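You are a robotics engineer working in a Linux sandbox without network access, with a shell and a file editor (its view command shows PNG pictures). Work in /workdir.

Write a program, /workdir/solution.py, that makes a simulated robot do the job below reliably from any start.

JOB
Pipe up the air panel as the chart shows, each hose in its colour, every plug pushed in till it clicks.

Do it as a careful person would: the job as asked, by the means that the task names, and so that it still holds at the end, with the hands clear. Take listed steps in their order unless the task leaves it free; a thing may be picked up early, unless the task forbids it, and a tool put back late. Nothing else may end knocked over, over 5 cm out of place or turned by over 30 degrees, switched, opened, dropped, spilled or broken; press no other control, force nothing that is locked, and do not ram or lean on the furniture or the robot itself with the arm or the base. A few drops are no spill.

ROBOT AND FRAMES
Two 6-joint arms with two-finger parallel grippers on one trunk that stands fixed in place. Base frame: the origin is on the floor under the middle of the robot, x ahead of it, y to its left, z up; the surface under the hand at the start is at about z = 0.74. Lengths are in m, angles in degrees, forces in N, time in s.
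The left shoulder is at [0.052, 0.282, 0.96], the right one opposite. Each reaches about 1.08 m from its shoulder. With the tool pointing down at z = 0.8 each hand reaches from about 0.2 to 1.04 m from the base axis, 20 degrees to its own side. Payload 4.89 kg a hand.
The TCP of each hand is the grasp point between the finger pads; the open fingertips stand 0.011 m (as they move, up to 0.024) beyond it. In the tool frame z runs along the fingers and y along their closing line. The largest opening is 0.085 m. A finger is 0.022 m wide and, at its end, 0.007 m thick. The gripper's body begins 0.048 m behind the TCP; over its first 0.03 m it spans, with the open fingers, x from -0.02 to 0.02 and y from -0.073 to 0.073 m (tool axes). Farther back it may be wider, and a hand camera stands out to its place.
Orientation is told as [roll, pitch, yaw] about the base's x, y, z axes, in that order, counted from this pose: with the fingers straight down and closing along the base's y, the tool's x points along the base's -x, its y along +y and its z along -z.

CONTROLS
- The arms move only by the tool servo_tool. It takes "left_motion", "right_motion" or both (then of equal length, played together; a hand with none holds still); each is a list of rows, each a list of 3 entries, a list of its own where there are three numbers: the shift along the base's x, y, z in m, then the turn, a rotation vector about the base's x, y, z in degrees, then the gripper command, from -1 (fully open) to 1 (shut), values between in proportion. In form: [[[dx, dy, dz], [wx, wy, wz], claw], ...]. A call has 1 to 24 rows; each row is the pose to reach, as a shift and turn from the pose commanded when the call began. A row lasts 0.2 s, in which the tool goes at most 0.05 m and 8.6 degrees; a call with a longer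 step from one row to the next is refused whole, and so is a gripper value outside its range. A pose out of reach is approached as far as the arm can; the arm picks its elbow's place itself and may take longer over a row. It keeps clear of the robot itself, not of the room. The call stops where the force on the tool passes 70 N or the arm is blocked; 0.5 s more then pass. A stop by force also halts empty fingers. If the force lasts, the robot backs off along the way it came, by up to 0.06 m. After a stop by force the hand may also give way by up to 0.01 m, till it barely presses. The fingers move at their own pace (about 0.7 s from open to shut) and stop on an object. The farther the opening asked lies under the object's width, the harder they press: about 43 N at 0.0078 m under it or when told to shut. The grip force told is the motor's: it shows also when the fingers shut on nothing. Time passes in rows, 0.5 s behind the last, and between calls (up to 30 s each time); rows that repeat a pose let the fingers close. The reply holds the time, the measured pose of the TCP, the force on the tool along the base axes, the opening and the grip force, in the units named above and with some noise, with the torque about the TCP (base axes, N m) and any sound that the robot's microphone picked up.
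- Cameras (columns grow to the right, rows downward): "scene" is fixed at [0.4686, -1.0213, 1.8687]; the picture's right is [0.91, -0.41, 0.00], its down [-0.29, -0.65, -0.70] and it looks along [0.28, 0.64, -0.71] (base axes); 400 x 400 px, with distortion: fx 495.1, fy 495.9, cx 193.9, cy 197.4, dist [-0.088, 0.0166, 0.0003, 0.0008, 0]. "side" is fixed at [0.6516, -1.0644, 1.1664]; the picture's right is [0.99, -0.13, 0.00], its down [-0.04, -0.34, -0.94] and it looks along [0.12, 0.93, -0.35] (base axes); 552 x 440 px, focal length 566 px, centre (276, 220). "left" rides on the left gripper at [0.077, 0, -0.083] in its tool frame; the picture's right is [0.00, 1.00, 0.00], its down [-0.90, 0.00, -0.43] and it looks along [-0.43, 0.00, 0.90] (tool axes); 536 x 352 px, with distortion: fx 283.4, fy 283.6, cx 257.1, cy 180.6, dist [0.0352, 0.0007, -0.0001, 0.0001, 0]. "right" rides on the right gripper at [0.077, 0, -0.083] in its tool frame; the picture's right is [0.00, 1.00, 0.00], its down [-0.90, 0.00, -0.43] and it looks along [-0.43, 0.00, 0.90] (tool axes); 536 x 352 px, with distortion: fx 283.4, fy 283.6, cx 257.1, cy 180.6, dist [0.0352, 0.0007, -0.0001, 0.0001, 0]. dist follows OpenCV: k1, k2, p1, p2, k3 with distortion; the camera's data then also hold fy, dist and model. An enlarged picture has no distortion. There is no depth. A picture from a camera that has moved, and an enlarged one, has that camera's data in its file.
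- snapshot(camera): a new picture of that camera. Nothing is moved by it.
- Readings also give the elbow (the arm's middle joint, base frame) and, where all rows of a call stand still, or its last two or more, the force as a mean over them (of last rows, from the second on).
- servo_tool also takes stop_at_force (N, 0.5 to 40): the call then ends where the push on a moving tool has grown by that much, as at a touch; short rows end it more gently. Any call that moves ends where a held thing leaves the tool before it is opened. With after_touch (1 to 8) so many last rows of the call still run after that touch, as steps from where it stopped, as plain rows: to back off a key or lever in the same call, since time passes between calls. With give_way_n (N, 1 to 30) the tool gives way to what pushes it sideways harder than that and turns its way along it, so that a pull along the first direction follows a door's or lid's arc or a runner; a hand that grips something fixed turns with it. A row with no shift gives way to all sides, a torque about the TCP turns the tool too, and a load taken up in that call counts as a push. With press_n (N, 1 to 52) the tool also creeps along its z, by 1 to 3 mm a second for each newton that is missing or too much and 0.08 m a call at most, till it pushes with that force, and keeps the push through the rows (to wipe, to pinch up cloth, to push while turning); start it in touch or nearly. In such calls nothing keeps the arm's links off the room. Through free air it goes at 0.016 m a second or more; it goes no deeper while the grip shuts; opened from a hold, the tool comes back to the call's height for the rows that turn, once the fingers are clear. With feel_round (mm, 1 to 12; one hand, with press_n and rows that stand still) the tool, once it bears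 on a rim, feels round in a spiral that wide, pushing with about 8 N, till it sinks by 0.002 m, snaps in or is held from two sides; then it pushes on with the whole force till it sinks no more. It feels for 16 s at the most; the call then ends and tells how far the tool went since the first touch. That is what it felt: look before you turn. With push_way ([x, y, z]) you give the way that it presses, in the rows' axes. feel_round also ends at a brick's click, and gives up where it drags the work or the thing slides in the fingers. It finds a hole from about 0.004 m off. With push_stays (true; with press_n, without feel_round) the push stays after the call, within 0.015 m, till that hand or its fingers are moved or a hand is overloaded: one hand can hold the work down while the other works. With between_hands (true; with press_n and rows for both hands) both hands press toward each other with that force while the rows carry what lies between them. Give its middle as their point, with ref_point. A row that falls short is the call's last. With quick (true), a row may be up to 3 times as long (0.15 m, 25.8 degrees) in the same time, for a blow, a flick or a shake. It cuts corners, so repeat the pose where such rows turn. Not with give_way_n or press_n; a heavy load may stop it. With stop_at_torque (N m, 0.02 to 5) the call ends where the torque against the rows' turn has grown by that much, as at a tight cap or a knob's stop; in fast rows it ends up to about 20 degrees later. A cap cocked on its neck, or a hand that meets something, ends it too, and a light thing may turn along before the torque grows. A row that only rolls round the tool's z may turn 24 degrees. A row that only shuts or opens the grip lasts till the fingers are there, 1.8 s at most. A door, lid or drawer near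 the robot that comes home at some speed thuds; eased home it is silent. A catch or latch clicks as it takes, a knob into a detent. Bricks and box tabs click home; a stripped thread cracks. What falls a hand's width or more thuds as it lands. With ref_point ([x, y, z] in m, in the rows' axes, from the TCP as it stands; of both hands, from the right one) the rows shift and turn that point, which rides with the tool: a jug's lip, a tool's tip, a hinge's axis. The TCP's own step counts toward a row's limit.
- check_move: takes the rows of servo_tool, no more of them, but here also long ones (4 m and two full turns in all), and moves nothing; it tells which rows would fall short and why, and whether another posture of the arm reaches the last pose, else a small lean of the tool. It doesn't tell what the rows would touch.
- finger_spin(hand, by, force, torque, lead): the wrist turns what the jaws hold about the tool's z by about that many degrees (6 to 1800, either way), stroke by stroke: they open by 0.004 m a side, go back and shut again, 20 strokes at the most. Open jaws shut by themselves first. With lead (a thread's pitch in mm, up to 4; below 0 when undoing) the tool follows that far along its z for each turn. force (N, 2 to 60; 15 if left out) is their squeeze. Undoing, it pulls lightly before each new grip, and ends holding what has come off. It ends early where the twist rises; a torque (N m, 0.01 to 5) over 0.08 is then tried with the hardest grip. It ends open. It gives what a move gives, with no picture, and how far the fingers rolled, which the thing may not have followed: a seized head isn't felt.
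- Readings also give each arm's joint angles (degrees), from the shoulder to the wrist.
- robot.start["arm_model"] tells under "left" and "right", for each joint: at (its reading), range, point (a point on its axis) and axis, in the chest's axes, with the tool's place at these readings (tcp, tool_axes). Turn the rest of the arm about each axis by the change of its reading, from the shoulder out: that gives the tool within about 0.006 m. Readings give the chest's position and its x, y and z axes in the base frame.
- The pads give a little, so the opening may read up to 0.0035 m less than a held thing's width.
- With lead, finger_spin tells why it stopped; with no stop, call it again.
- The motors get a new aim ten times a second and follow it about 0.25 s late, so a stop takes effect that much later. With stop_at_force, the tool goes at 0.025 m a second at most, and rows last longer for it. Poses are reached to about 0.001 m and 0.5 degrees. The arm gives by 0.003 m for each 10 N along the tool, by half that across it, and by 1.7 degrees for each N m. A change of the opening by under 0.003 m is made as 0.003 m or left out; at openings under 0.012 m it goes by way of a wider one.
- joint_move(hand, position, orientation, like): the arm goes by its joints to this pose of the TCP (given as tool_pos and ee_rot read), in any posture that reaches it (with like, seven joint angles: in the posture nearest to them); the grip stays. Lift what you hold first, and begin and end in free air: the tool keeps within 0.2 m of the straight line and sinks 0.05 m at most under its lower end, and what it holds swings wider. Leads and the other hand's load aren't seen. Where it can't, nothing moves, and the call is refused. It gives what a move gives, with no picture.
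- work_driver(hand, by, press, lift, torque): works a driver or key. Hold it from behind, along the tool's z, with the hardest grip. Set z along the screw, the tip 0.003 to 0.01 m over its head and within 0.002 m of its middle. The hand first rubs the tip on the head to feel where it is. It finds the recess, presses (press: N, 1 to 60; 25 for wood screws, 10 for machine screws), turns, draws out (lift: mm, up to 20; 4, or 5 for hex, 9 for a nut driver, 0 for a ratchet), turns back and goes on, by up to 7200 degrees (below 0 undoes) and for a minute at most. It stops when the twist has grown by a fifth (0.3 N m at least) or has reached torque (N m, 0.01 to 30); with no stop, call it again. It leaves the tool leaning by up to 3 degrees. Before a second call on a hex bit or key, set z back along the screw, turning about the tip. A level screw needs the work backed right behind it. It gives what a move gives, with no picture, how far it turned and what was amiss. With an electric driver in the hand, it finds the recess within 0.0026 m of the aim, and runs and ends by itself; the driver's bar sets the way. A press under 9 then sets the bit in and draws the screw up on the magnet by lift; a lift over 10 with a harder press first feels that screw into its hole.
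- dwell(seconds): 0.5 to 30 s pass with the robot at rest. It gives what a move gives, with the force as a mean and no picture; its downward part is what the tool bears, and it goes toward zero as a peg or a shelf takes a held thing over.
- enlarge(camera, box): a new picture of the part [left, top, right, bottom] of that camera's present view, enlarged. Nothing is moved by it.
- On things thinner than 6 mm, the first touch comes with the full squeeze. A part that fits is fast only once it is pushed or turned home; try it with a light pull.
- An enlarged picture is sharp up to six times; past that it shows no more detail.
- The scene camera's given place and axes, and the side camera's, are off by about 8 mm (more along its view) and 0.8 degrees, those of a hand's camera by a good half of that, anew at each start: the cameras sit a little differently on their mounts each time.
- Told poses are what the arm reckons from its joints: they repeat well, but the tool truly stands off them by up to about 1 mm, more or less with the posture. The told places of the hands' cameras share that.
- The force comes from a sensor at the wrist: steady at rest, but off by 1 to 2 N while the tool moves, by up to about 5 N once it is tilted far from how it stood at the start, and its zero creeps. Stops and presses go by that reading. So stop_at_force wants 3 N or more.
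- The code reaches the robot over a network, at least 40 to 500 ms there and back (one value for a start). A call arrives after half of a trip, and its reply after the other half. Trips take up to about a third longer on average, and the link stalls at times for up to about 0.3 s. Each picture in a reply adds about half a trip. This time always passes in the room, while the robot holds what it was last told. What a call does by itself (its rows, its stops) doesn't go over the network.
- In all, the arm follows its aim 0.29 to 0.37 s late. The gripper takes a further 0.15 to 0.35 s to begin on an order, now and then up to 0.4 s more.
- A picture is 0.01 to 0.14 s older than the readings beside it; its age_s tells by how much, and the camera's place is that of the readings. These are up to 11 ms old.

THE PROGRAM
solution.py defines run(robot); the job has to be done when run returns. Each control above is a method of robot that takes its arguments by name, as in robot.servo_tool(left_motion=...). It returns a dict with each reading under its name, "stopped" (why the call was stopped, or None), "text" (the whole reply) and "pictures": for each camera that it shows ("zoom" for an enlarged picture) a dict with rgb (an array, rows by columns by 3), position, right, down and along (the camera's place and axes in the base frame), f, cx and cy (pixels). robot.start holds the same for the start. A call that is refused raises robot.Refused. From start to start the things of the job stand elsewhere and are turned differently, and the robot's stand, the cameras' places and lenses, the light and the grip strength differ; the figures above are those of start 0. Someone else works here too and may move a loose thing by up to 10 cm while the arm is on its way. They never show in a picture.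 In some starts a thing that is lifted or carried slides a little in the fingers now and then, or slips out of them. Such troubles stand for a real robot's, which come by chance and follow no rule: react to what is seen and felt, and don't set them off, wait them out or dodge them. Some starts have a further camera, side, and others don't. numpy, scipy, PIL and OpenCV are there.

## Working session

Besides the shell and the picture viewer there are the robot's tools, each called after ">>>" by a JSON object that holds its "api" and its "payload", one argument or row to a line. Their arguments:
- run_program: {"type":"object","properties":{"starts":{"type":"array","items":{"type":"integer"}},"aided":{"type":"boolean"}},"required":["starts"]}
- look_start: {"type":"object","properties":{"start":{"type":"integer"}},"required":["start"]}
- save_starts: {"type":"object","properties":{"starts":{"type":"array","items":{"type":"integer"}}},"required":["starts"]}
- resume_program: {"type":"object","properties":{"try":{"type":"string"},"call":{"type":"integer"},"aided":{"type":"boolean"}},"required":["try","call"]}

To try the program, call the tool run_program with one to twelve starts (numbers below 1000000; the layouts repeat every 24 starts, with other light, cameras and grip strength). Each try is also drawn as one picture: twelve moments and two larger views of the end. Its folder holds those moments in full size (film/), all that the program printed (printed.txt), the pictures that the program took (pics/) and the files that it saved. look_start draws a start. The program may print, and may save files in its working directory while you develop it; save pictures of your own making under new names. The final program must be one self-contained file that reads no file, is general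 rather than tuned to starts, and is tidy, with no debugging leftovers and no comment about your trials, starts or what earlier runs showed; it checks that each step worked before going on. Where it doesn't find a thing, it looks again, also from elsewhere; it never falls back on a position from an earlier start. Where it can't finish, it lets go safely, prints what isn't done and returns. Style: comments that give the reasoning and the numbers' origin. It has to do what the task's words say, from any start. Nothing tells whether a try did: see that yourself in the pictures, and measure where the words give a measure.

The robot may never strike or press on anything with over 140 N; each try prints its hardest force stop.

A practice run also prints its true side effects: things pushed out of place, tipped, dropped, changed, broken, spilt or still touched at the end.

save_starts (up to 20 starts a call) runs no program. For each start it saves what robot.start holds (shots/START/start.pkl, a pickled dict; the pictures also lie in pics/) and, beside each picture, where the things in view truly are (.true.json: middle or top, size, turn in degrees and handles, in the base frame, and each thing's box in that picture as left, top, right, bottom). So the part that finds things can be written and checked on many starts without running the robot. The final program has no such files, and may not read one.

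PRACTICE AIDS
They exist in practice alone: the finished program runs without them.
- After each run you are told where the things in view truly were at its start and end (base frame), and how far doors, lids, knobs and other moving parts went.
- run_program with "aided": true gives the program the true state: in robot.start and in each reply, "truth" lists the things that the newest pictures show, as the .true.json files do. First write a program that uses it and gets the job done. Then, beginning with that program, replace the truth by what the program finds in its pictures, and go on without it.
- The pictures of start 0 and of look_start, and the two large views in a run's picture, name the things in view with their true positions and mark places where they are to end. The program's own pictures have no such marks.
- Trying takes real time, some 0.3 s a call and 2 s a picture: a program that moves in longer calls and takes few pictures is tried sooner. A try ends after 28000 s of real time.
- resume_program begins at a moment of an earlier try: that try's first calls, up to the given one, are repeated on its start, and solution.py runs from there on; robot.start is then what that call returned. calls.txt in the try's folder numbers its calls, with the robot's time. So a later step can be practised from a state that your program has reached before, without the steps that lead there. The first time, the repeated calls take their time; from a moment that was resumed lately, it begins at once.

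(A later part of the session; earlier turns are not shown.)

>>> {"api": "run_program", "payload": {
  "starts": [240,242,243,250,251,252,253,255,256,257,259,263]
}}

```text
start 240: the program ran to its end; ended at 995 s after 364 calls; force stops 0; side effects: none; picture: runs/025_start240/film.png
truly, at the start (base frame, m): blue air hose middle [0.857, 0.149, 0.743]; blue plug middle [0.852, -0.018, 0.746], turned -173.0 degrees; blue plug middle [0.862, 0.317, 0.746], turned -173.0 degrees; green air hose middle [0.886, 0.074, 0.743]; green plug middle [0.864, -0.092, 0.746], turned 180.0 degrees; green plug middle [0.908, 0.241, 0.746], turned 179.0 degrees; orange air hose middle [0.961, 0.16, 0.743]; orange plug middle [0.925, -0.005, 0.746], turned 178.0 degrees; orange plug middle [0.996, 0.324, 0.746], turned 177.0 degrees; blue air hose middle [0.904, -0.317, 0.744]; blue plug middle [0.902, -0.149, 0.746], turned -155.0 degrees; blue plug middle [0.907, -0.485, 0.746], turned 176.0 degrees; green air hose middle [0.95, -0.377, 0.743]; green plug middle [0.954, -0.209, 0.746], turned 179.0 degrees; green plug middle [0.947, -0.545, 0.746], turned 179.0 degrees; orange air hose middle [0.905, -0.29, 0.743]
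truly, at the end (base frame, m): blue air hose middle [0.684, -0.005, 0.852]; blue plug middle [0.665, -0.077, 0.8], turned 120.0 degrees; blue plug middle [0.665, 0.007, 0.8], turned -2.0 degrees; green air hose middle [0.729, 0.0, 0.883]; green plug middle [0.77, -0.015, 0.8], turned 31.0 degrees; green plug middle [0.665, 0.05, 0.8], turned -1.0 degrees; orange air hose middle [0.738, 0.094, 0.883]; orange plug middle [0.77, 0.12, 0.8], turned 31.0 degrees; orange plug middle [0.665, 0.093, 0.8], turned 0.0 degrees; blue air hose middle [0.682, -0.199, 0.856]; blue plug middle [0.665, -0.123, 0.8], turned 23.0 degrees; blue plug middle [0.665, -0.207, 0.8], turned -180.0 degrees; green air hose middle [0.728, -0.187, 0.862]; green plug middle [0.77, -0.185, 0.8], turned 122.0 degrees; green plug middle [0.665, -0.25, 0.8], turned -177.0 degrees; orange air hose middle [0.734, -0.268, 0.883]
orange hose B-IN: the right arm was stopped: stopped in row 8 (right hand): the held thing left the tool; the commanded pose is now the measured one
All plugs clicked and were seen to be home.

start 242: the program ran to its end; ended at 766 s after 373 calls; force stops 0; side effects: none; picture: runs/025_start242/film.png
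truly, at the start (base frame, m): blue air hose middle [0.89, 0.107, 0.743]; blue plug middle [0.906, -0.061, 0.746], turned -166.0 degrees; blue plug middle [0.874, 0.274, 0.746], turned -166.0 degrees; green air hose middle [0.852, 0.192, 0.743]; green plug middle [0.88, 0.026, 0.746], turned -163.0 degrees; green plug middle [0.824, 0.357, 0.746], turned -164.0 degrees; orange air hose middle [0.943, 0.161, 0.743]; orange plug middle [0.922, -0.006, 0.746], turned -178.0 degrees; orange plug middle [0.964, 0.328, 0.746], turned -178.0 degrees; blue air hose middle [0.878, -0.356, 0.743]; blue plug middle [0.889, -0.188, 0.746], turned -175.0 degrees; blue plug middle [0.866, -0.523, 0.746], turned -175.0 degrees; green air hose middle [0.93, -0.336, 0.743]; green plug middle [0.931, -0.168, 0.746], turned -169.0 degrees; green plug middle [0.929, -0.504, 0.746], turned -170.0 degrees; orange air hose middle [0.846, -0.237, 0.743]
truly, at the end (base frame, m): blue air hose middle [0.684, 0.045, 0.855]; blue plug middle [0.665, -0.027, 0.8], turned 123.0 degrees; blue plug middle [0.665, 0.057, 0.8], turned -1.0 degrees; green air hose middle [0.719, 0.044, 0.835]; green plug middle [0.77, 0.035, 0.8], turned 29.0 degrees; green plug middle [0.665, 0.1, 0.8], turned -27.0 degrees; orange air hose middle [0.737, 0.14, 0.883]; orange plug middle [0.665, 0.143, 0.8], turned -173.0 degrees; orange plug middle [0.77, 0.17, 0.8], turned -150.0 degrees; blue air hose middle [0.688, -0.144, 0.855]; blue plug middle [0.665, -0.073, 0.8], turned 40.0 degrees; blue plug middle [0.665, -0.157, 0.8], turned -163.0 degrees; green air hose middle [0.734, -0.143, 0.861]; green plug middle [0.77, -0.135, 0.8], turned 123.0 degrees; green plug middle [0.665, -0.2, 0.8], turned -179.0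 degrees; orange air hose middle [0.734, -0.22, 0.884]
All plugs clicked and were seen to be home.

start 243: the program ran to its end; ended at 904 s after 369 calls; force stops 0; side effects: none; picture: runs/025_start243/film.png
truly, at the start (base frame, m): blue air hose middle [0.899, 0.153, 0.743]; blue plug middle [0.905, -0.015, 0.746], turned -162.0 degrees; blue plug middle [0.897, 0.321, 0.746], turned -162.0 degrees; green air hose middle [0.911, 0.086, 0.744]; green plug middle [0.954, -0.076, 0.746], turned 177.0 degrees; green plug middle [0.858, 0.245, 0.746], turned -145.0 degrees; orange air hose middle [0.979, 0.15, 0.743]; orange plug middle [0.99, -0.018, 0.746], turned -166.0 degrees; orange plug middle [0.968, 0.317, 0.746], turned -167.0 degrees; blue air hose middle [0.914, -0.401, 0.743]; blue plug middle [0.934, -0.234, 0.746], turned -178.0 degrees; blue plug middle [0.893, -0.567, 0.746], turned -178.0 degrees; green air hose middle [0.976, -0.402, 0.743]; green plug middle [0.976, -0.234, 0.746], turned -168.0 degrees; green plug middle [0.975, -0.57, 0.746], turned -170.0 degrees; orange air hose middle [1.008, -0.271, 0.743]
truly, at the end (base frame, m): blue air hose middle [0.747, -0.014, 0.855]; blue plug middle [0.715, -0.077, 0.8], turned 127.0 degrees; blue plug middle [0.715, 0.007, 0.8], turned -26.0 degrees; green air hose middle [0.781, 0.004, 0.882]; green plug middle [0.715, 0.05, 0.8], turned -149.0 degrees; green plug middle [0.82, -0.015, 0.8], turned -137.0 degrees; orange air hose middle [0.789, 0.107, 0.885]; orange plug middle [0.82, 0.12, 0.8], turned 30.0 degrees; orange plug middle [0.715, 0.093, 0.8], turned 30.0 degrees; blue air hose middle [0.731, -0.199, 0.86]; blue plug middle [0.715, -0.123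, 0.8], turned 11.0 degrees; blue plug middle [0.715, -0.207, 0.8], turned 180.0 degrees; green air hose middle [0.778, -0.185, 0.864]; green plug middle [0.82, -0.185, 0.8], turned 123.0 degrees; green plug middle [0.715, -0.25, 0.8], turned -175.0 degrees; orange air hose middle [0.788, -0.279, 0.885]
green hose A-OUT: the plug does not show between the fingers
All plugs clicked and were seen to be home.

start 250: the program ran to its end; ended at 836 s after 390 calls; force stops 0; side effects: none; picture: runs/025_start250/film.png
truly, at the start (base frame, m): blue air hose middle [0.872, 0.184, 0.743]; blue plug middle [0.881, 0.016, 0.746], turned -169.0 degrees; blue plug middle [0.863, 0.351, 0.746], turned -168.0 degrees; green air hose middle [0.888, 0.252, 0.743]; green plug middle [0.893, 0.084, 0.746], turned -171.0 degrees; green plug middle [0.883, 0.42, 0.746], turned -172.0 degrees; orange air hose middle [0.969, 0.174, 0.743]; orange plug middle [0.94, 0.008, 0.746], turned 180.0 degrees; orange plug middle [0.999, 0.339, 0.746], turned 179.0 degrees; blue air hose middle [0.896, -0.207, 0.743]; blue plug middle [0.892, -0.039, 0.746], turned -170.0 degrees; blue plug middle [0.901, -0.375, 0.746], turned -169.0 degrees; green air hose middle [0.922, -0.274, 0.743]; green plug middle [0.919, -0.106, 0.746], turned -167.0 degrees; green plug middle [0.925, -0.442, 0.746], turned -169.0 degrees; orange air hose middle [0.834, -0.23, 0.743]
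truly, at the end (base frame, m): blue air hose middle [0.673, 0.094, 0.846]; blue plug middle [0.665, 0.107, 0.8], turned 179.0 degrees; blue plug middle [0.665, 0.023, 0.8], turned -44.0 degrees; green air hose middle [0.729, 0.101, 0.884]; green plug middle [0.77, 0.085, 0.8], turned 30.0 degrees; green plug middle [0.665, 0.15, 0.8], turned 0.0 degrees; orange air hose middle [0.736, 0.187, 0.881]; orange plug middle [0.665, 0.193, 0.8], turned 162.0 degrees; orange plug middle [0.77, 0.22, 0.8], turned 153.0 degrees; blue air hose middle [0.682, -0.097, 0.86]; blue plug middle [0.665, -0.107, 0.8], turned 0.0 degrees; blue plug middle [0.665, -0.023, 0.8], turned -140.0 degrees; green air hose middle [0.735, -0.096, 0.871]; green plug middle [0.77, -0.085, 0.8], turned 150.0 degrees; green plug middle [0.665, -0.15, 0.8], turned -179.0 degrees; orange air hose middle [0.734, -0.17, 0.884]
blue hose P-AIR: the fingers shut to 0 mm, which is no plug
All plugs clicked and were seen to be home.

start 251: the program ran to its end; ended at 1033 s after 413 calls; force stops 0; side effects: none; picture: runs/025_start251/film.png
truly, at the start (base frame, m): blue air hose middle [0.86, 0.078, 0.743]; blue plug middle [0.867, -0.09, 0.746], turned -175.0 degrees; blue plug middle [0.852, 0.246, 0.746], turned -175.0 degrees; green air hose middle [0.873, 0.166, 0.743]; green plug middle [0.886, -0.002, 0.746], turned -176.0 degrees; green plug middle [0.859, 0.333, 0.746], turned -175.0 degrees; orange air hose middle [0.941, 0.103, 0.743]; orange plug middle [0.919, -0.064, 0.746], turned -178.0 degrees; orange plug middle [0.962, 0.269, 0.746], turned -178.0 degrees; blue air hose middle [0.896, -0.383, 0.743]; blue plug middle [0.901, -0.215, 0.746], turned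 -173.0 degrees; blue plug middle [0.891, -0.551, 0.746], turned -172.0 degrees; green air hose middle [0.912, -0.304, 0.743]; green plug middle [0.909, -0.136, 0.746], turned -167.0 degrees; green plug middle [0.915, -0.472, 0.746], turned -169.0 degrees; orange air hose middle [0.855, -0.313, 0.743]
truly, at the end (base frame, m): blue air hose middle [0.68, -0.001, 0.859]; blue plug middle [0.665, 0.007, 0.8], turned -149.0 degrees; blue plug middle [0.665, -0.077, 0.8], turned -29.0 degrees; green air hose middle [0.72, 0.029, 0.848]; green plug middle [0.77, -0.015, 0.8], turned 20.0 degrees; green plug middle [0.665, 0.05, 0.8], turned 28.0 degrees; orange air hose middle [0.739, 0.086, 0.88]; orange plug middle [0.665, 0.093, 0.8], turned 178.0 degrees; orange plug middle [0.77, 0.12, 0.8], turned -150.0 degrees; blue air hose middle [0.69, -0.191, 0.853]; blue plug middle [0.665, -0.123, 0.8], turned 42.0 degrees; blue plug middle [0.665, -0.207, 0.8], turned -151.0 degrees; green air hose middle [0.735, -0.207, 0.866]; green plug middle [0.77, -0.185, 0.8], turned 178.0 degrees; green plug middle [0.665, -0.25, 0.8], turned -170.0 degrees; orange air hose middle [0.728, -0.262, 0.882]
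green hose A-OUT: the plug has slid so that it can't be pushed home
orange hose B-IN: the left arm was stopped: stopped in row 6 (left hand): the held thing left the tool; the commanded pose is now the measured one
All plugs clicked and were seen to be home.

start 252: the program ran to its end; ended at 720 s after 343 calls; force stops 0; side effects: none; picture: runs/025_start252/film.png
truly, at the start (base frame, m): blue air hose middle [0.842, 0.112, 0.743]; blue plug middle [0.857, -0.055, 0.746], turned -167.0 degrees; blue plug middle [0.827, 0.279, 0.746], turned -166.0 degrees; green air hose middle [0.91, 0.062, 0.743]; green plug middle [0.936, -0.104, 0.746], turned -164.0 degrees; green plug middle [0.885, 0.228, 0.746], turned -165.0 degrees; orange air hose middle [0.926, 0.205, 0.743]; orange plug middle [0.985, 0.047, 0.746], turned -150.0 degrees; orange plug middle [0.868, 0.362, 0.746], turned -151.0 degrees; blue air hose middle [0.9, -0.311, 0.743]; blue plug middle [0.897, -0.143, 0.746], turned -170.0 degrees; blue plug middle [0.902, -0.479, 0.746], turned -170.0 degrees; green air hose middle [0.988, -0.353, 0.743]; green plug middle [0.948, -0.19, 0.746], turned -154.0 degrees; green plug middle [1.028, -0.516, 0.746], turned -156.0 degrees; orange air hose middle [0.862, -0.293, 0.743]
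truly, at the end (base frame, m): blue air hose middle [0.684, -0.004, 0.854]; blue plug middle [0.665, -0.077, 0.8], turned 128.0 degrees; blue plug middle [0.665, 0.007, 0.8], turned -1.0 degrees; green air hose middle [0.729, 0.004, 0.884]; green plug middle [0.77, -0.015, 0.8], turned 31.0 degrees; green plug middle [0.665, 0.05, 0.8], turned 1.0 degrees; orange air hose middle [0.737, 0.094, 0.884]; orange plug middle [0.77, 0.12, 0.8], turned 31.0 degrees; orange plug middle [0.665, 0.093, 0.8], turned -1.0 degrees; blue air hose middle [0.685, -0.199, 0.851]; blue plug middle [0.665, -0.123, 0.8], turned 35.0 degrees; blue plug middle [0.665, -0.207, 0.8], turned -180.0 degrees; green air hose middle [0.729, -0.199, 0.882]; green plug middle [0.665, -0.25, 0.8], turned 1.0 degrees; green plug middle [0.77, -0.185, 0.8], turned -30.0 degrees; orange air hose middle [0.735, -0.274, 0.885]
All plugs clicked and were seen to be home.

start 253: the program ran to its end; ended at 710 s after 348 calls; force stops 0; side effects: none; picture: runs/025_start253/film.png
truly, at the start (base frame, m): blue air hose middle [0.866, 0.07, 0.743]; blue plug middle [0.854, -0.098, 0.746], turned -176.0 degrees; blue plug middle [0.878, 0.237, 0.746], turned -175.0 degrees; green air hose middle [0.918, 0.07, 0.743]; green plug middle [0.925, -0.098, 0.746], turned -170.0 degrees; green plug middle [0.911, 0.238, 0.746], turned -171.0 degrees; orange air hose middle [0.968, 0.124, 0.743]; orange plug middle [0.948, -0.043, 0.746], turned -177.0 degrees; orange plug middle [0.987, 0.291, 0.746], turned -178.0 degrees; blue air hose middle [0.896, -0.34, 0.743]; blue plug middle [0.901, -0.172, 0.746], turned -173.0 degrees; blue plug middle [0.89, -0.508, 0.746], turned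 -173.0 degrees; green air hose middle [0.917, -0.394, 0.743]; green plug middle [0.925, -0.226, 0.746], turned -171.0 degrees; green plug middle [0.91, -0.562, 0.746], turned -172.0 degrees; orange air hose middle [0.837, -0.336, 0.743]
truly, at the end (base frame, m): blue air hose middle [0.684, -0.003, 0.854]; blue plug middle [0.665, -0.077, 0.8], turned 151.0 degrees; blue plug middle [0.665, 0.007, 0.8], turned -1.0 degrees; green air hose middle [0.729, 0.003, 0.884]; green plug middle [0.77, -0.015, 0.8], turned 56.0 degrees; green plug middle [0.665, 0.05, 0.8], turned -1.0 degrees; orange air hose middle [0.739, 0.086, 0.88]; orange plug middle [0.665, 0.093, 0.8], turned -180.0 degrees; orange plug middle [0.77, 0.12, 0.8], turned -151.0 degrees; blue air hose middle [0.682, -0.197, 0.861]; blue plug middle [0.665, -0.207, 0.8], turned 0.0 degrees; blue plug middle [0.665, -0.123, 0.8], turned -147.0 degrees; green air hose middle [0.732, -0.198, 0.872]; green plug middle [0.77, -0.185, 0.8], turned 150.0 degrees; green plug middle [0.665, -0.25, 0.8], turned -165.0 degrees; orange air hose middle [0.733, -0.269, 0.884]
All plugs clicked and were seen to be home.

start 255: the program ran to its end; ended at 857 s after 352 calls; force stops 0; side effects: none; picture: runs/025_start255/film.png
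truly, at the start (base frame, m): blue air hose middle [0.832, 0.18, 0.743]; blue plug middle [0.853, 0.014, 0.746], turned -165.0 degrees; blue plug middle [0.81, 0.347, 0.746], turned -164.0 degrees; green air hose middle [0.884, 0.202, 0.743]; green plug middle [0.915, 0.037, 0.746], turned -162.0 degrees; green plug middle [0.853, 0.367, 0.746], turned -163.0 degrees; orange air hose middle [0.952, 0.137, 0.743]; orange plug middle [0.925, -0.029, 0.746], turned -179.0 degrees; orange plug middle [0.978, 0.303, 0.746], turned -180.0 degrees; blue air hose middle [0.906, -0.333, 0.743]; blue plug middle [0.898, -0.166, 0.746], turned -167.0 degrees; blue plug middle [0.908, -0.501, 0.746], turned -169.0 degrees; green air hose middle [0.869, -0.401, 0.743]; green plug middle [0.872, -0.233, 0.746], turned 177.0 degrees; green plug middle [0.865, -0.569, 0.746], turned 180.0 degrees; orange air hose middle [0.909, -0.324, 0.747]
truly, at the end (base frame, m): blue air hose middle [0.684, -0.005, 0.854]; blue plug middle [0.665, -0.077, 0.8], turned 120.0 degrees; blue plug middle [0.665, 0.007, 0.8], turned 1.0 degrees; green air hose middle [0.727, 0.001, 0.883]; green plug middle [0.77, -0.015, 0.8], turned 30.0 degrees; green plug middle [0.665, 0.05, 0.8], turned 1.0 degrees; orange air hose middle [0.738, 0.096, 0.884]; orange plug middle [0.77, 0.12, 0.8], turned 31.0 degrees; orange plug middle [0.665, 0.093, 0.8], turned 0.0 degrees; blue air hose middle [0.681, -0.2, 0.859]; blue plug middle [0.665, -0.123, 0.8], turned 12.0 degrees; blue plug middle [0.665, -0.207, 0.8], turned 180.0 degrees; green air hose middle [0.735, -0.197, 0.87]; green plug middle [0.77, -0.185, 0.8], turned 149.0 degrees; green plug middle [0.665, -0.25, 0.8], turned -179.0 degrees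; orange air hose middle [0.733, -0.27, 0.885]
All plugs clicked and were seen to be home.

start 256: the program ran to its end; ended at 921 s after 397 calls; force stops 0; side effects: none; picture: runs/025_start256/film.png
truly, at the start (base frame, m): blue air hose middle [0.835, 0.15, 0.743]; blue plug middle [0.848, -0.018, 0.746], turned -167.0 degrees; blue plug middle [0.822, 0.317, 0.746], turned -167.0 degrees; green air hose middle [0.95, 0.052, 0.743]; green plug middle [0.937, -0.116, 0.746], turned 174.0 degrees; green plug middle [0.957, 0.22, 0.746], turned 173.0 degrees; orange air hose middle [0.929, 0.178, 0.744]; orange plug middle [0.997, 0.025, 0.747], turned -63.0 degrees; orange plug middle [0.886, 0.34, 0.746], turned -168.0 degrees; blue air hose middle [0.867, -0.388, 0.743]; blue plug middle [0.872, -0.22, 0.746], turned -173.0 degrees; blue plug middle [0.863, -0.556, 0.746], turned -172.0 degrees; green air hose middle [0.921, -0.394, 0.744]; green plug middle [0.972, -0.235, 0.746], turned -110.0 degrees; green plug middle [0.914, -0.556, 0.746], turned -168.0 degrees; orange air hose middle [0.934, -0.296, 0.743]
truly, at the end (base frame, m): blue air hose middle [0.673, -0.008, 0.844]; blue plug middle [0.665, -0.077, 0.8], turned 119.0 degrees; blue plug middle [0.665, 0.007, 0.8], turned 0.0 degrees; green air hose middle [0.72, -0.011, 0.878]; green plug middle [0.665, 0.05, 0.8], turned 164.0 degrees; green plug middle [0.77, -0.015, 0.8], turned -152.0 degrees; orange air hose middle [0.74, 0.102, 0.884]; orange plug middle [0.665, 0.093, 0.8], turned -150.0 degrees; orange plug middle [0.77, 0.12, 0.8], turned -149.0 degrees; blue air hose middle [0.691, -0.19, 0.853]; blue plug middle [0.665, -0.123, 0.8], turned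 47.0 degrees; blue plug middle [0.665, -0.207, 0.8], turned -151.0 degrees; green air hose middle [0.734, -0.203, 0.87]; green plug middle [0.77, -0.185, 0.8], turned 149.0 degrees; green plug middle [0.665, -0.25, 0.8], turned -178.0 degrees; orange air hose middle [0.737, -0.284, 0.886]
blue hose P-AIR: the fingers shut to 0 mm, which is no plug
All plugs clicked and were seen to be home.

start 257: the program ran to its end; ended at 807 s after 393 calls; force stops 0; side effects: none; picture: runs/025_start257/film.png
truly, at the start (base frame, m): blue air hose middle [0.927, 0.063, 0.743]; blue plug middle [0.935, -0.104, 0.746], turned -169.0 degrees; blue plug middle [0.919, 0.231, 0.746], turned -169.0 degrees; green air hose middle [0.897, 0.152, 0.743]; green plug middle [0.886, -0.015, 0.746], turned -176.0 degrees; green plug middle [0.908, 0.32, 0.746], turned -177.0 degrees; orange air hose middle [0.953, 0.177, 0.743]; orange plug middle [0.945, 0.009, 0.746], turned -173.0 degrees; orange plug middle [0.961, 0.345, 0.746], turned -174.0 degrees; blue air hose middle [0.942, -0.256, 0.743]; blue plug middle [0.877, -0.101, 0.746], turned -148.0 degrees; blue plug middle [1.008, -0.41, 0.746], turned -149.0 degrees; green air hose middle [0.889, -0.429, 0.743]; green plug middle [0.926, -0.265, 0.746], turned 172.0 degrees; green plug middle [0.849, -0.592, 0.746], turned 169.0 degrees; orange air hose middle [0.93, -0.338, 0.744]
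truly, at the end (base frame, m): blue air hose middle [0.687, -0.006, 0.855]; blue plug middle [0.665, 0.007, 0.8], turned -180.0 degrees; blue plug middle [0.665, -0.077, 0.8], turned -60.0 degrees; green air hose middle [0.716, -0.019, 0.855]; green plug middle [0.77, -0.015, 0.8], turned 38.0 degrees; green plug middle [0.665, 0.05, 0.8], turned -1.0 degrees; orange air hose middle [0.738, 0.095, 0.884]; orange plug middle [0.77, 0.12, 0.8], turned 31.0 degrees; orange plug middle [0.665, 0.093, 0.8], turned 0.0 degrees; blue air hose middle [0.681, -0.199, 0.859]; blue plug middle [0.665, -0.123, 0.8], turned 25.0 degrees; blue plug middle [0.665, -0.207, 0.8], turned -180.0 degrees; green air hose middle [0.73, -0.19, 0.867]; green plug middle [0.77, -0.185, 0.8], turned 149.0 degrees; green plug middle [0.665, -0.25, 0.8], turned 180.0 degrees; orange air hose middle [0.735, -0.27, 0.883]
green hose A-OUT: the fingers shut to 0 mm, which is no plug
All plugs clicked and were seen to be home.

start 259: the program ran to its end; ended at 826 s after 362 calls; force stops 0; side effects: none; picture: runs/025_start259/film.png
truly, at the start (base frame, m): blue air hose middle [0.848, 0.106, 0.743]; blue plug middle [0.853, -0.062, 0.746], turned -170.0 degrees; blue plug middle [0.843, 0.274, 0.746], turned -170.0 degrees; green air hose middle [0.838, 0.028, 0.743]; green plug middle [0.844, -0.14, 0.746], turned -171.0 degrees; green plug middle [0.833, 0.196, 0.746], turned -172.0 degrees; orange air hose middle [0.917, 0.051, 0.743]; orange plug middle [0.89, -0.114, 0.746], turned -180.0 degrees; orange plug middle [0.945, 0.217, 0.746], turned 180.0 degrees; blue air hose middle [0.83, -0.442, 0.743]; blue plug middle [0.892, -0.286, 0.746], turned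 164.0 degrees; blue plug middle [0.768, -0.598, 0.746], turned 162.0 degrees; green air hose middle [0.95, -0.432, 0.743]; green plug middle [0.936, -0.265, 0.746], turned -163.0 degrees; green plug middle [0.965, -0.6, 0.746], turned -165.0 degrees; orange air hose middle [0.911, -0.382, 0.743]
truly, at the end (base frame, m): blue air hose middle [0.684, -0.055, 0.853]; blue plug middle [0.665, -0.127, 0.8], turned 123.0 degrees; blue plug middle [0.665, -0.043, 0.8], turned 0.0 degrees; green air hose middle [0.726, -0.054, 0.881]; green plug middle [0.77, -0.065, 0.8], turned 45.0 degrees; green plug middle [0.665, 0.0, 0.8], turned 0.0 degrees; orange air hose middle [0.738, 0.036, 0.88]; orange plug middle [0.665, 0.043, 0.8], turned 180.0 degrees; orange plug middle [0.77, 0.07, 0.8], turned -150.0 degrees; blue air hose middle [0.681, -0.249, 0.858]; blue plug middle [0.665, -0.257, 0.8], turned 0.0 degrees; blue plug middle [0.665, -0.173, 0.8], turned -144.0 degrees; green air hose middle [0.733, -0.25, 0.872]; green plug middle [0.77, -0.235, 0.8], turned 150.0 degrees; green plug middle [0.665, -0.3, 0.8], turned -180.0 degrees; orange air hose middle [0.734, -0.318, 0.883]
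green hose A-OUT: the fingers came down on something
All plugs clicked and were seen to be home.

start 263: the program ran to its end; ended at 996 s after 384 calls; force stops 0; side effects: none; picture: runs/025_start263/film.png
truly, at the start (base frame, m): blue air hose middle [0.956, 0.122, 0.743]; blue plug middle [0.988, -0.043, 0.746], turned -167.0 degrees; blue plug middle [0.932, 0.288, 0.75], turned 17.0 degrees; green air hose middle [0.919, 0.212, 0.743]; green plug middle [0.93, 0.045, 0.746], turned -170.0 degrees; green plug middle [0.91, 0.38, 0.747], turned -125.0 degrees; orange air hose middle [0.938, 0.281, 0.743]; orange plug middle [0.995, 0.123, 0.746], turned -155.0 degrees; orange plug middle [0.881, 0.439, 0.746], turned -158.0 degrees; blue air hose middle [0.96, -0.29, 0.743]; blue plug middle [0.95, -0.126, 0.746], turned -157.0 degrees; blue plug middle [0.943, -0.457, 0.746], turned 135.0 degrees; green air hose middle [0.96, -0.352, 0.745]; green plug middle [0.884, -0.206, 0.747], turned -51.0 degrees; green plug middle [0.989, -0.515, 0.746], turned -170.0 degrees; orange air hose middle [0.93, -0.233, 0.743]
truly, at the end (base frame, m): blue air hose middle [0.739, 0.042, 0.856]; blue plug middle [0.715, 0.057, 0.8], turned 172.0 degrees; blue plug middle [0.715, -0.027, 0.8], turned -43.0 degrees; green air hose middle [0.77, 0.032, 0.858]; green plug middle [0.715, 0.1, 0.8], turned -178.0 degrees; green plug middle [0.82, 0.035, 0.8], turned -135.0 degrees; orange air hose middle [0.792, 0.134, 0.842]; orange plug middle [0.82, 0.17, 0.8], turned 103.0 degrees; orange plug middle [0.715, 0.143, 0.8], turned 32.0 degrees; blue air hose middle [0.732, -0.149, 0.848]; blue plug middle [0.715, -0.073, 0.8], turned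 67.0 degrees; blue plug middle [0.715, -0.157, 0.8], turned 164.0 degrees; green air hose middle [0.78, -0.152, 0.883]; green plug middle [0.82, -0.135, 0.8], turned 150.0 degrees; green plug middle [0.715, -0.2, 0.8], turned 175.0 degrees; orange air hose middle [0.787, -0.23, 0.885]
All plugs clicked and were seen to be home.
```

```bash
cd /workdir; ls; ls runs | tail -30; ls runs/025_start240 runs/025_start240/pics | head -150; wc solution.py
```

```text
build.sh
chk.py
e.py
edit.py
ev.py
kv.py
lg.sh
lib0.py
mk.py
mont.py
off.py
pics
runs
sh.sh
shots
solution.py
src
src_024
start0
t1.py
t10.py
t11.py
t12.py
t13.py
t14.py
t15.py
t16.py
t17.py
t18.py
t19.py
t2.py
t20.py
t21.py
t22.py
t23.py
t24.py
t25.py
t26.py
t27.py
t28.py
t29.py
t3.py
t30.py
t31.py
t4.py
t5.py
t6.py
t7.py
t8.py
t9.py
tmp
tr.py
truth.py
019_start26
019_start27
020_start21
021_start21
022_start0
023_start0
024_start25
024_start28
024_start29
024_start30
024_start31
024_start32
024_start33
024_start38
024_start42
024_start44
024_start45
024_start46
025_start240
025_start242
025_start243
025_start250
025_start251
025_start252
025_start253
025_start255
025_start256
025_start257
025_start259
025_start263
runs/025_start240:
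calls.txt
film
film.png
pics
printed.txt
solution.py

runs/025_start240/pics:
000_left.json
000_left.png
000_right.json
000_right.png
000_scene.json
000_scene.png
000_side.json
000_side.png
003_right.json
003_right.png
006_zoom.json
006_zoom.png
009_zoom.json
009_zoom.png
011_zoom.json
011_zoom.png
014_zoom.json
014_zoom.png
016_right.json
016_right.png
019_zoom.json
019_zoom.png
022_zoom.json
022_zoom.png
024_zoom.json
024_zoom.png
032_zoom.json
032_zoom.png
041_zoom.json
041_zoom.png
042_zoom.json
042_zoom.png
053_zoom.json
053_zoom.png
056_zoom.json
056_zoom.png
059_zoom.json
059_zoom.png
061_zoom.json
061_zoom.png
069_zoom.json
069_zoom.png
074_zoom.json
074_zoom.png
076_zoom.json
076_zoom.png
083_zoom.json
083_zoom.png
086_zoom.json
086_zoom.png
088_zoom.json
088_zoom.png
090_zoom.json
090_zoom.png
098_zoom.json
098_zoom.png
106_zoom.json
106_zoom.png
107_zoom.json
107_zoom.png
115_zoom.json
115_zoom.png
118_zoom.json
118_zoom.png
120_zoom.json
120_zoom.png
122_zoom.json
122_zoom.png
129_zoom.json
129_zoom.png
133_zoom.json
133_zoom.png
134_zoom.json
134_zoom.png
142_zoom.json
142_zoom.png
145_zoom.json
145_zoom.png
147_zoom.json
147_zoom.png
149_zoom.json
149_zoom.png
156_zoom.json
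156_zoom.png
161_zoom.json
161_zoom.png
164_zoom.json
164_zoom.png
166_zoom.json
166_zoom.png
172_zoom.json
172_zoom.png
178_zoom.json
178_zoom.png
179_zoom.json
179_zoom.png
188_zoom.json
188_zoom.png
190_zoom.json
190_zoom.png
192_zoom.json
192_zoom.png
195_zoom.json
195_zoom.png
201_zoom.json
201_zoom.png
205_zoom.json
205_zoom.png
206_zoom.json
206_zoom.png
212_zoom.json
212_zoom.png
216_left.json
216_left.png
218_zoom.json
218_zoom.png
220_zoom.json
220_zoom.png
222_zoom.json
222_zoom.png
224_zoom.json
224_zoom.png
227_zoom.json
227_zoom.png
229_zoom.json
229_zoom.png
231_zoom.json
231_zoom.png
237_zoom.json
237_zoom.png
244_zoom.json
244_zoom.png
245_zoom.json
245_zoom.png
253_zoom.json
253_zoom.png
255_zoom.json
255_zoom.png
257_zoom.json
257_zoom.png
259_zoom.json
  1985  12865 100270 solution.py
```

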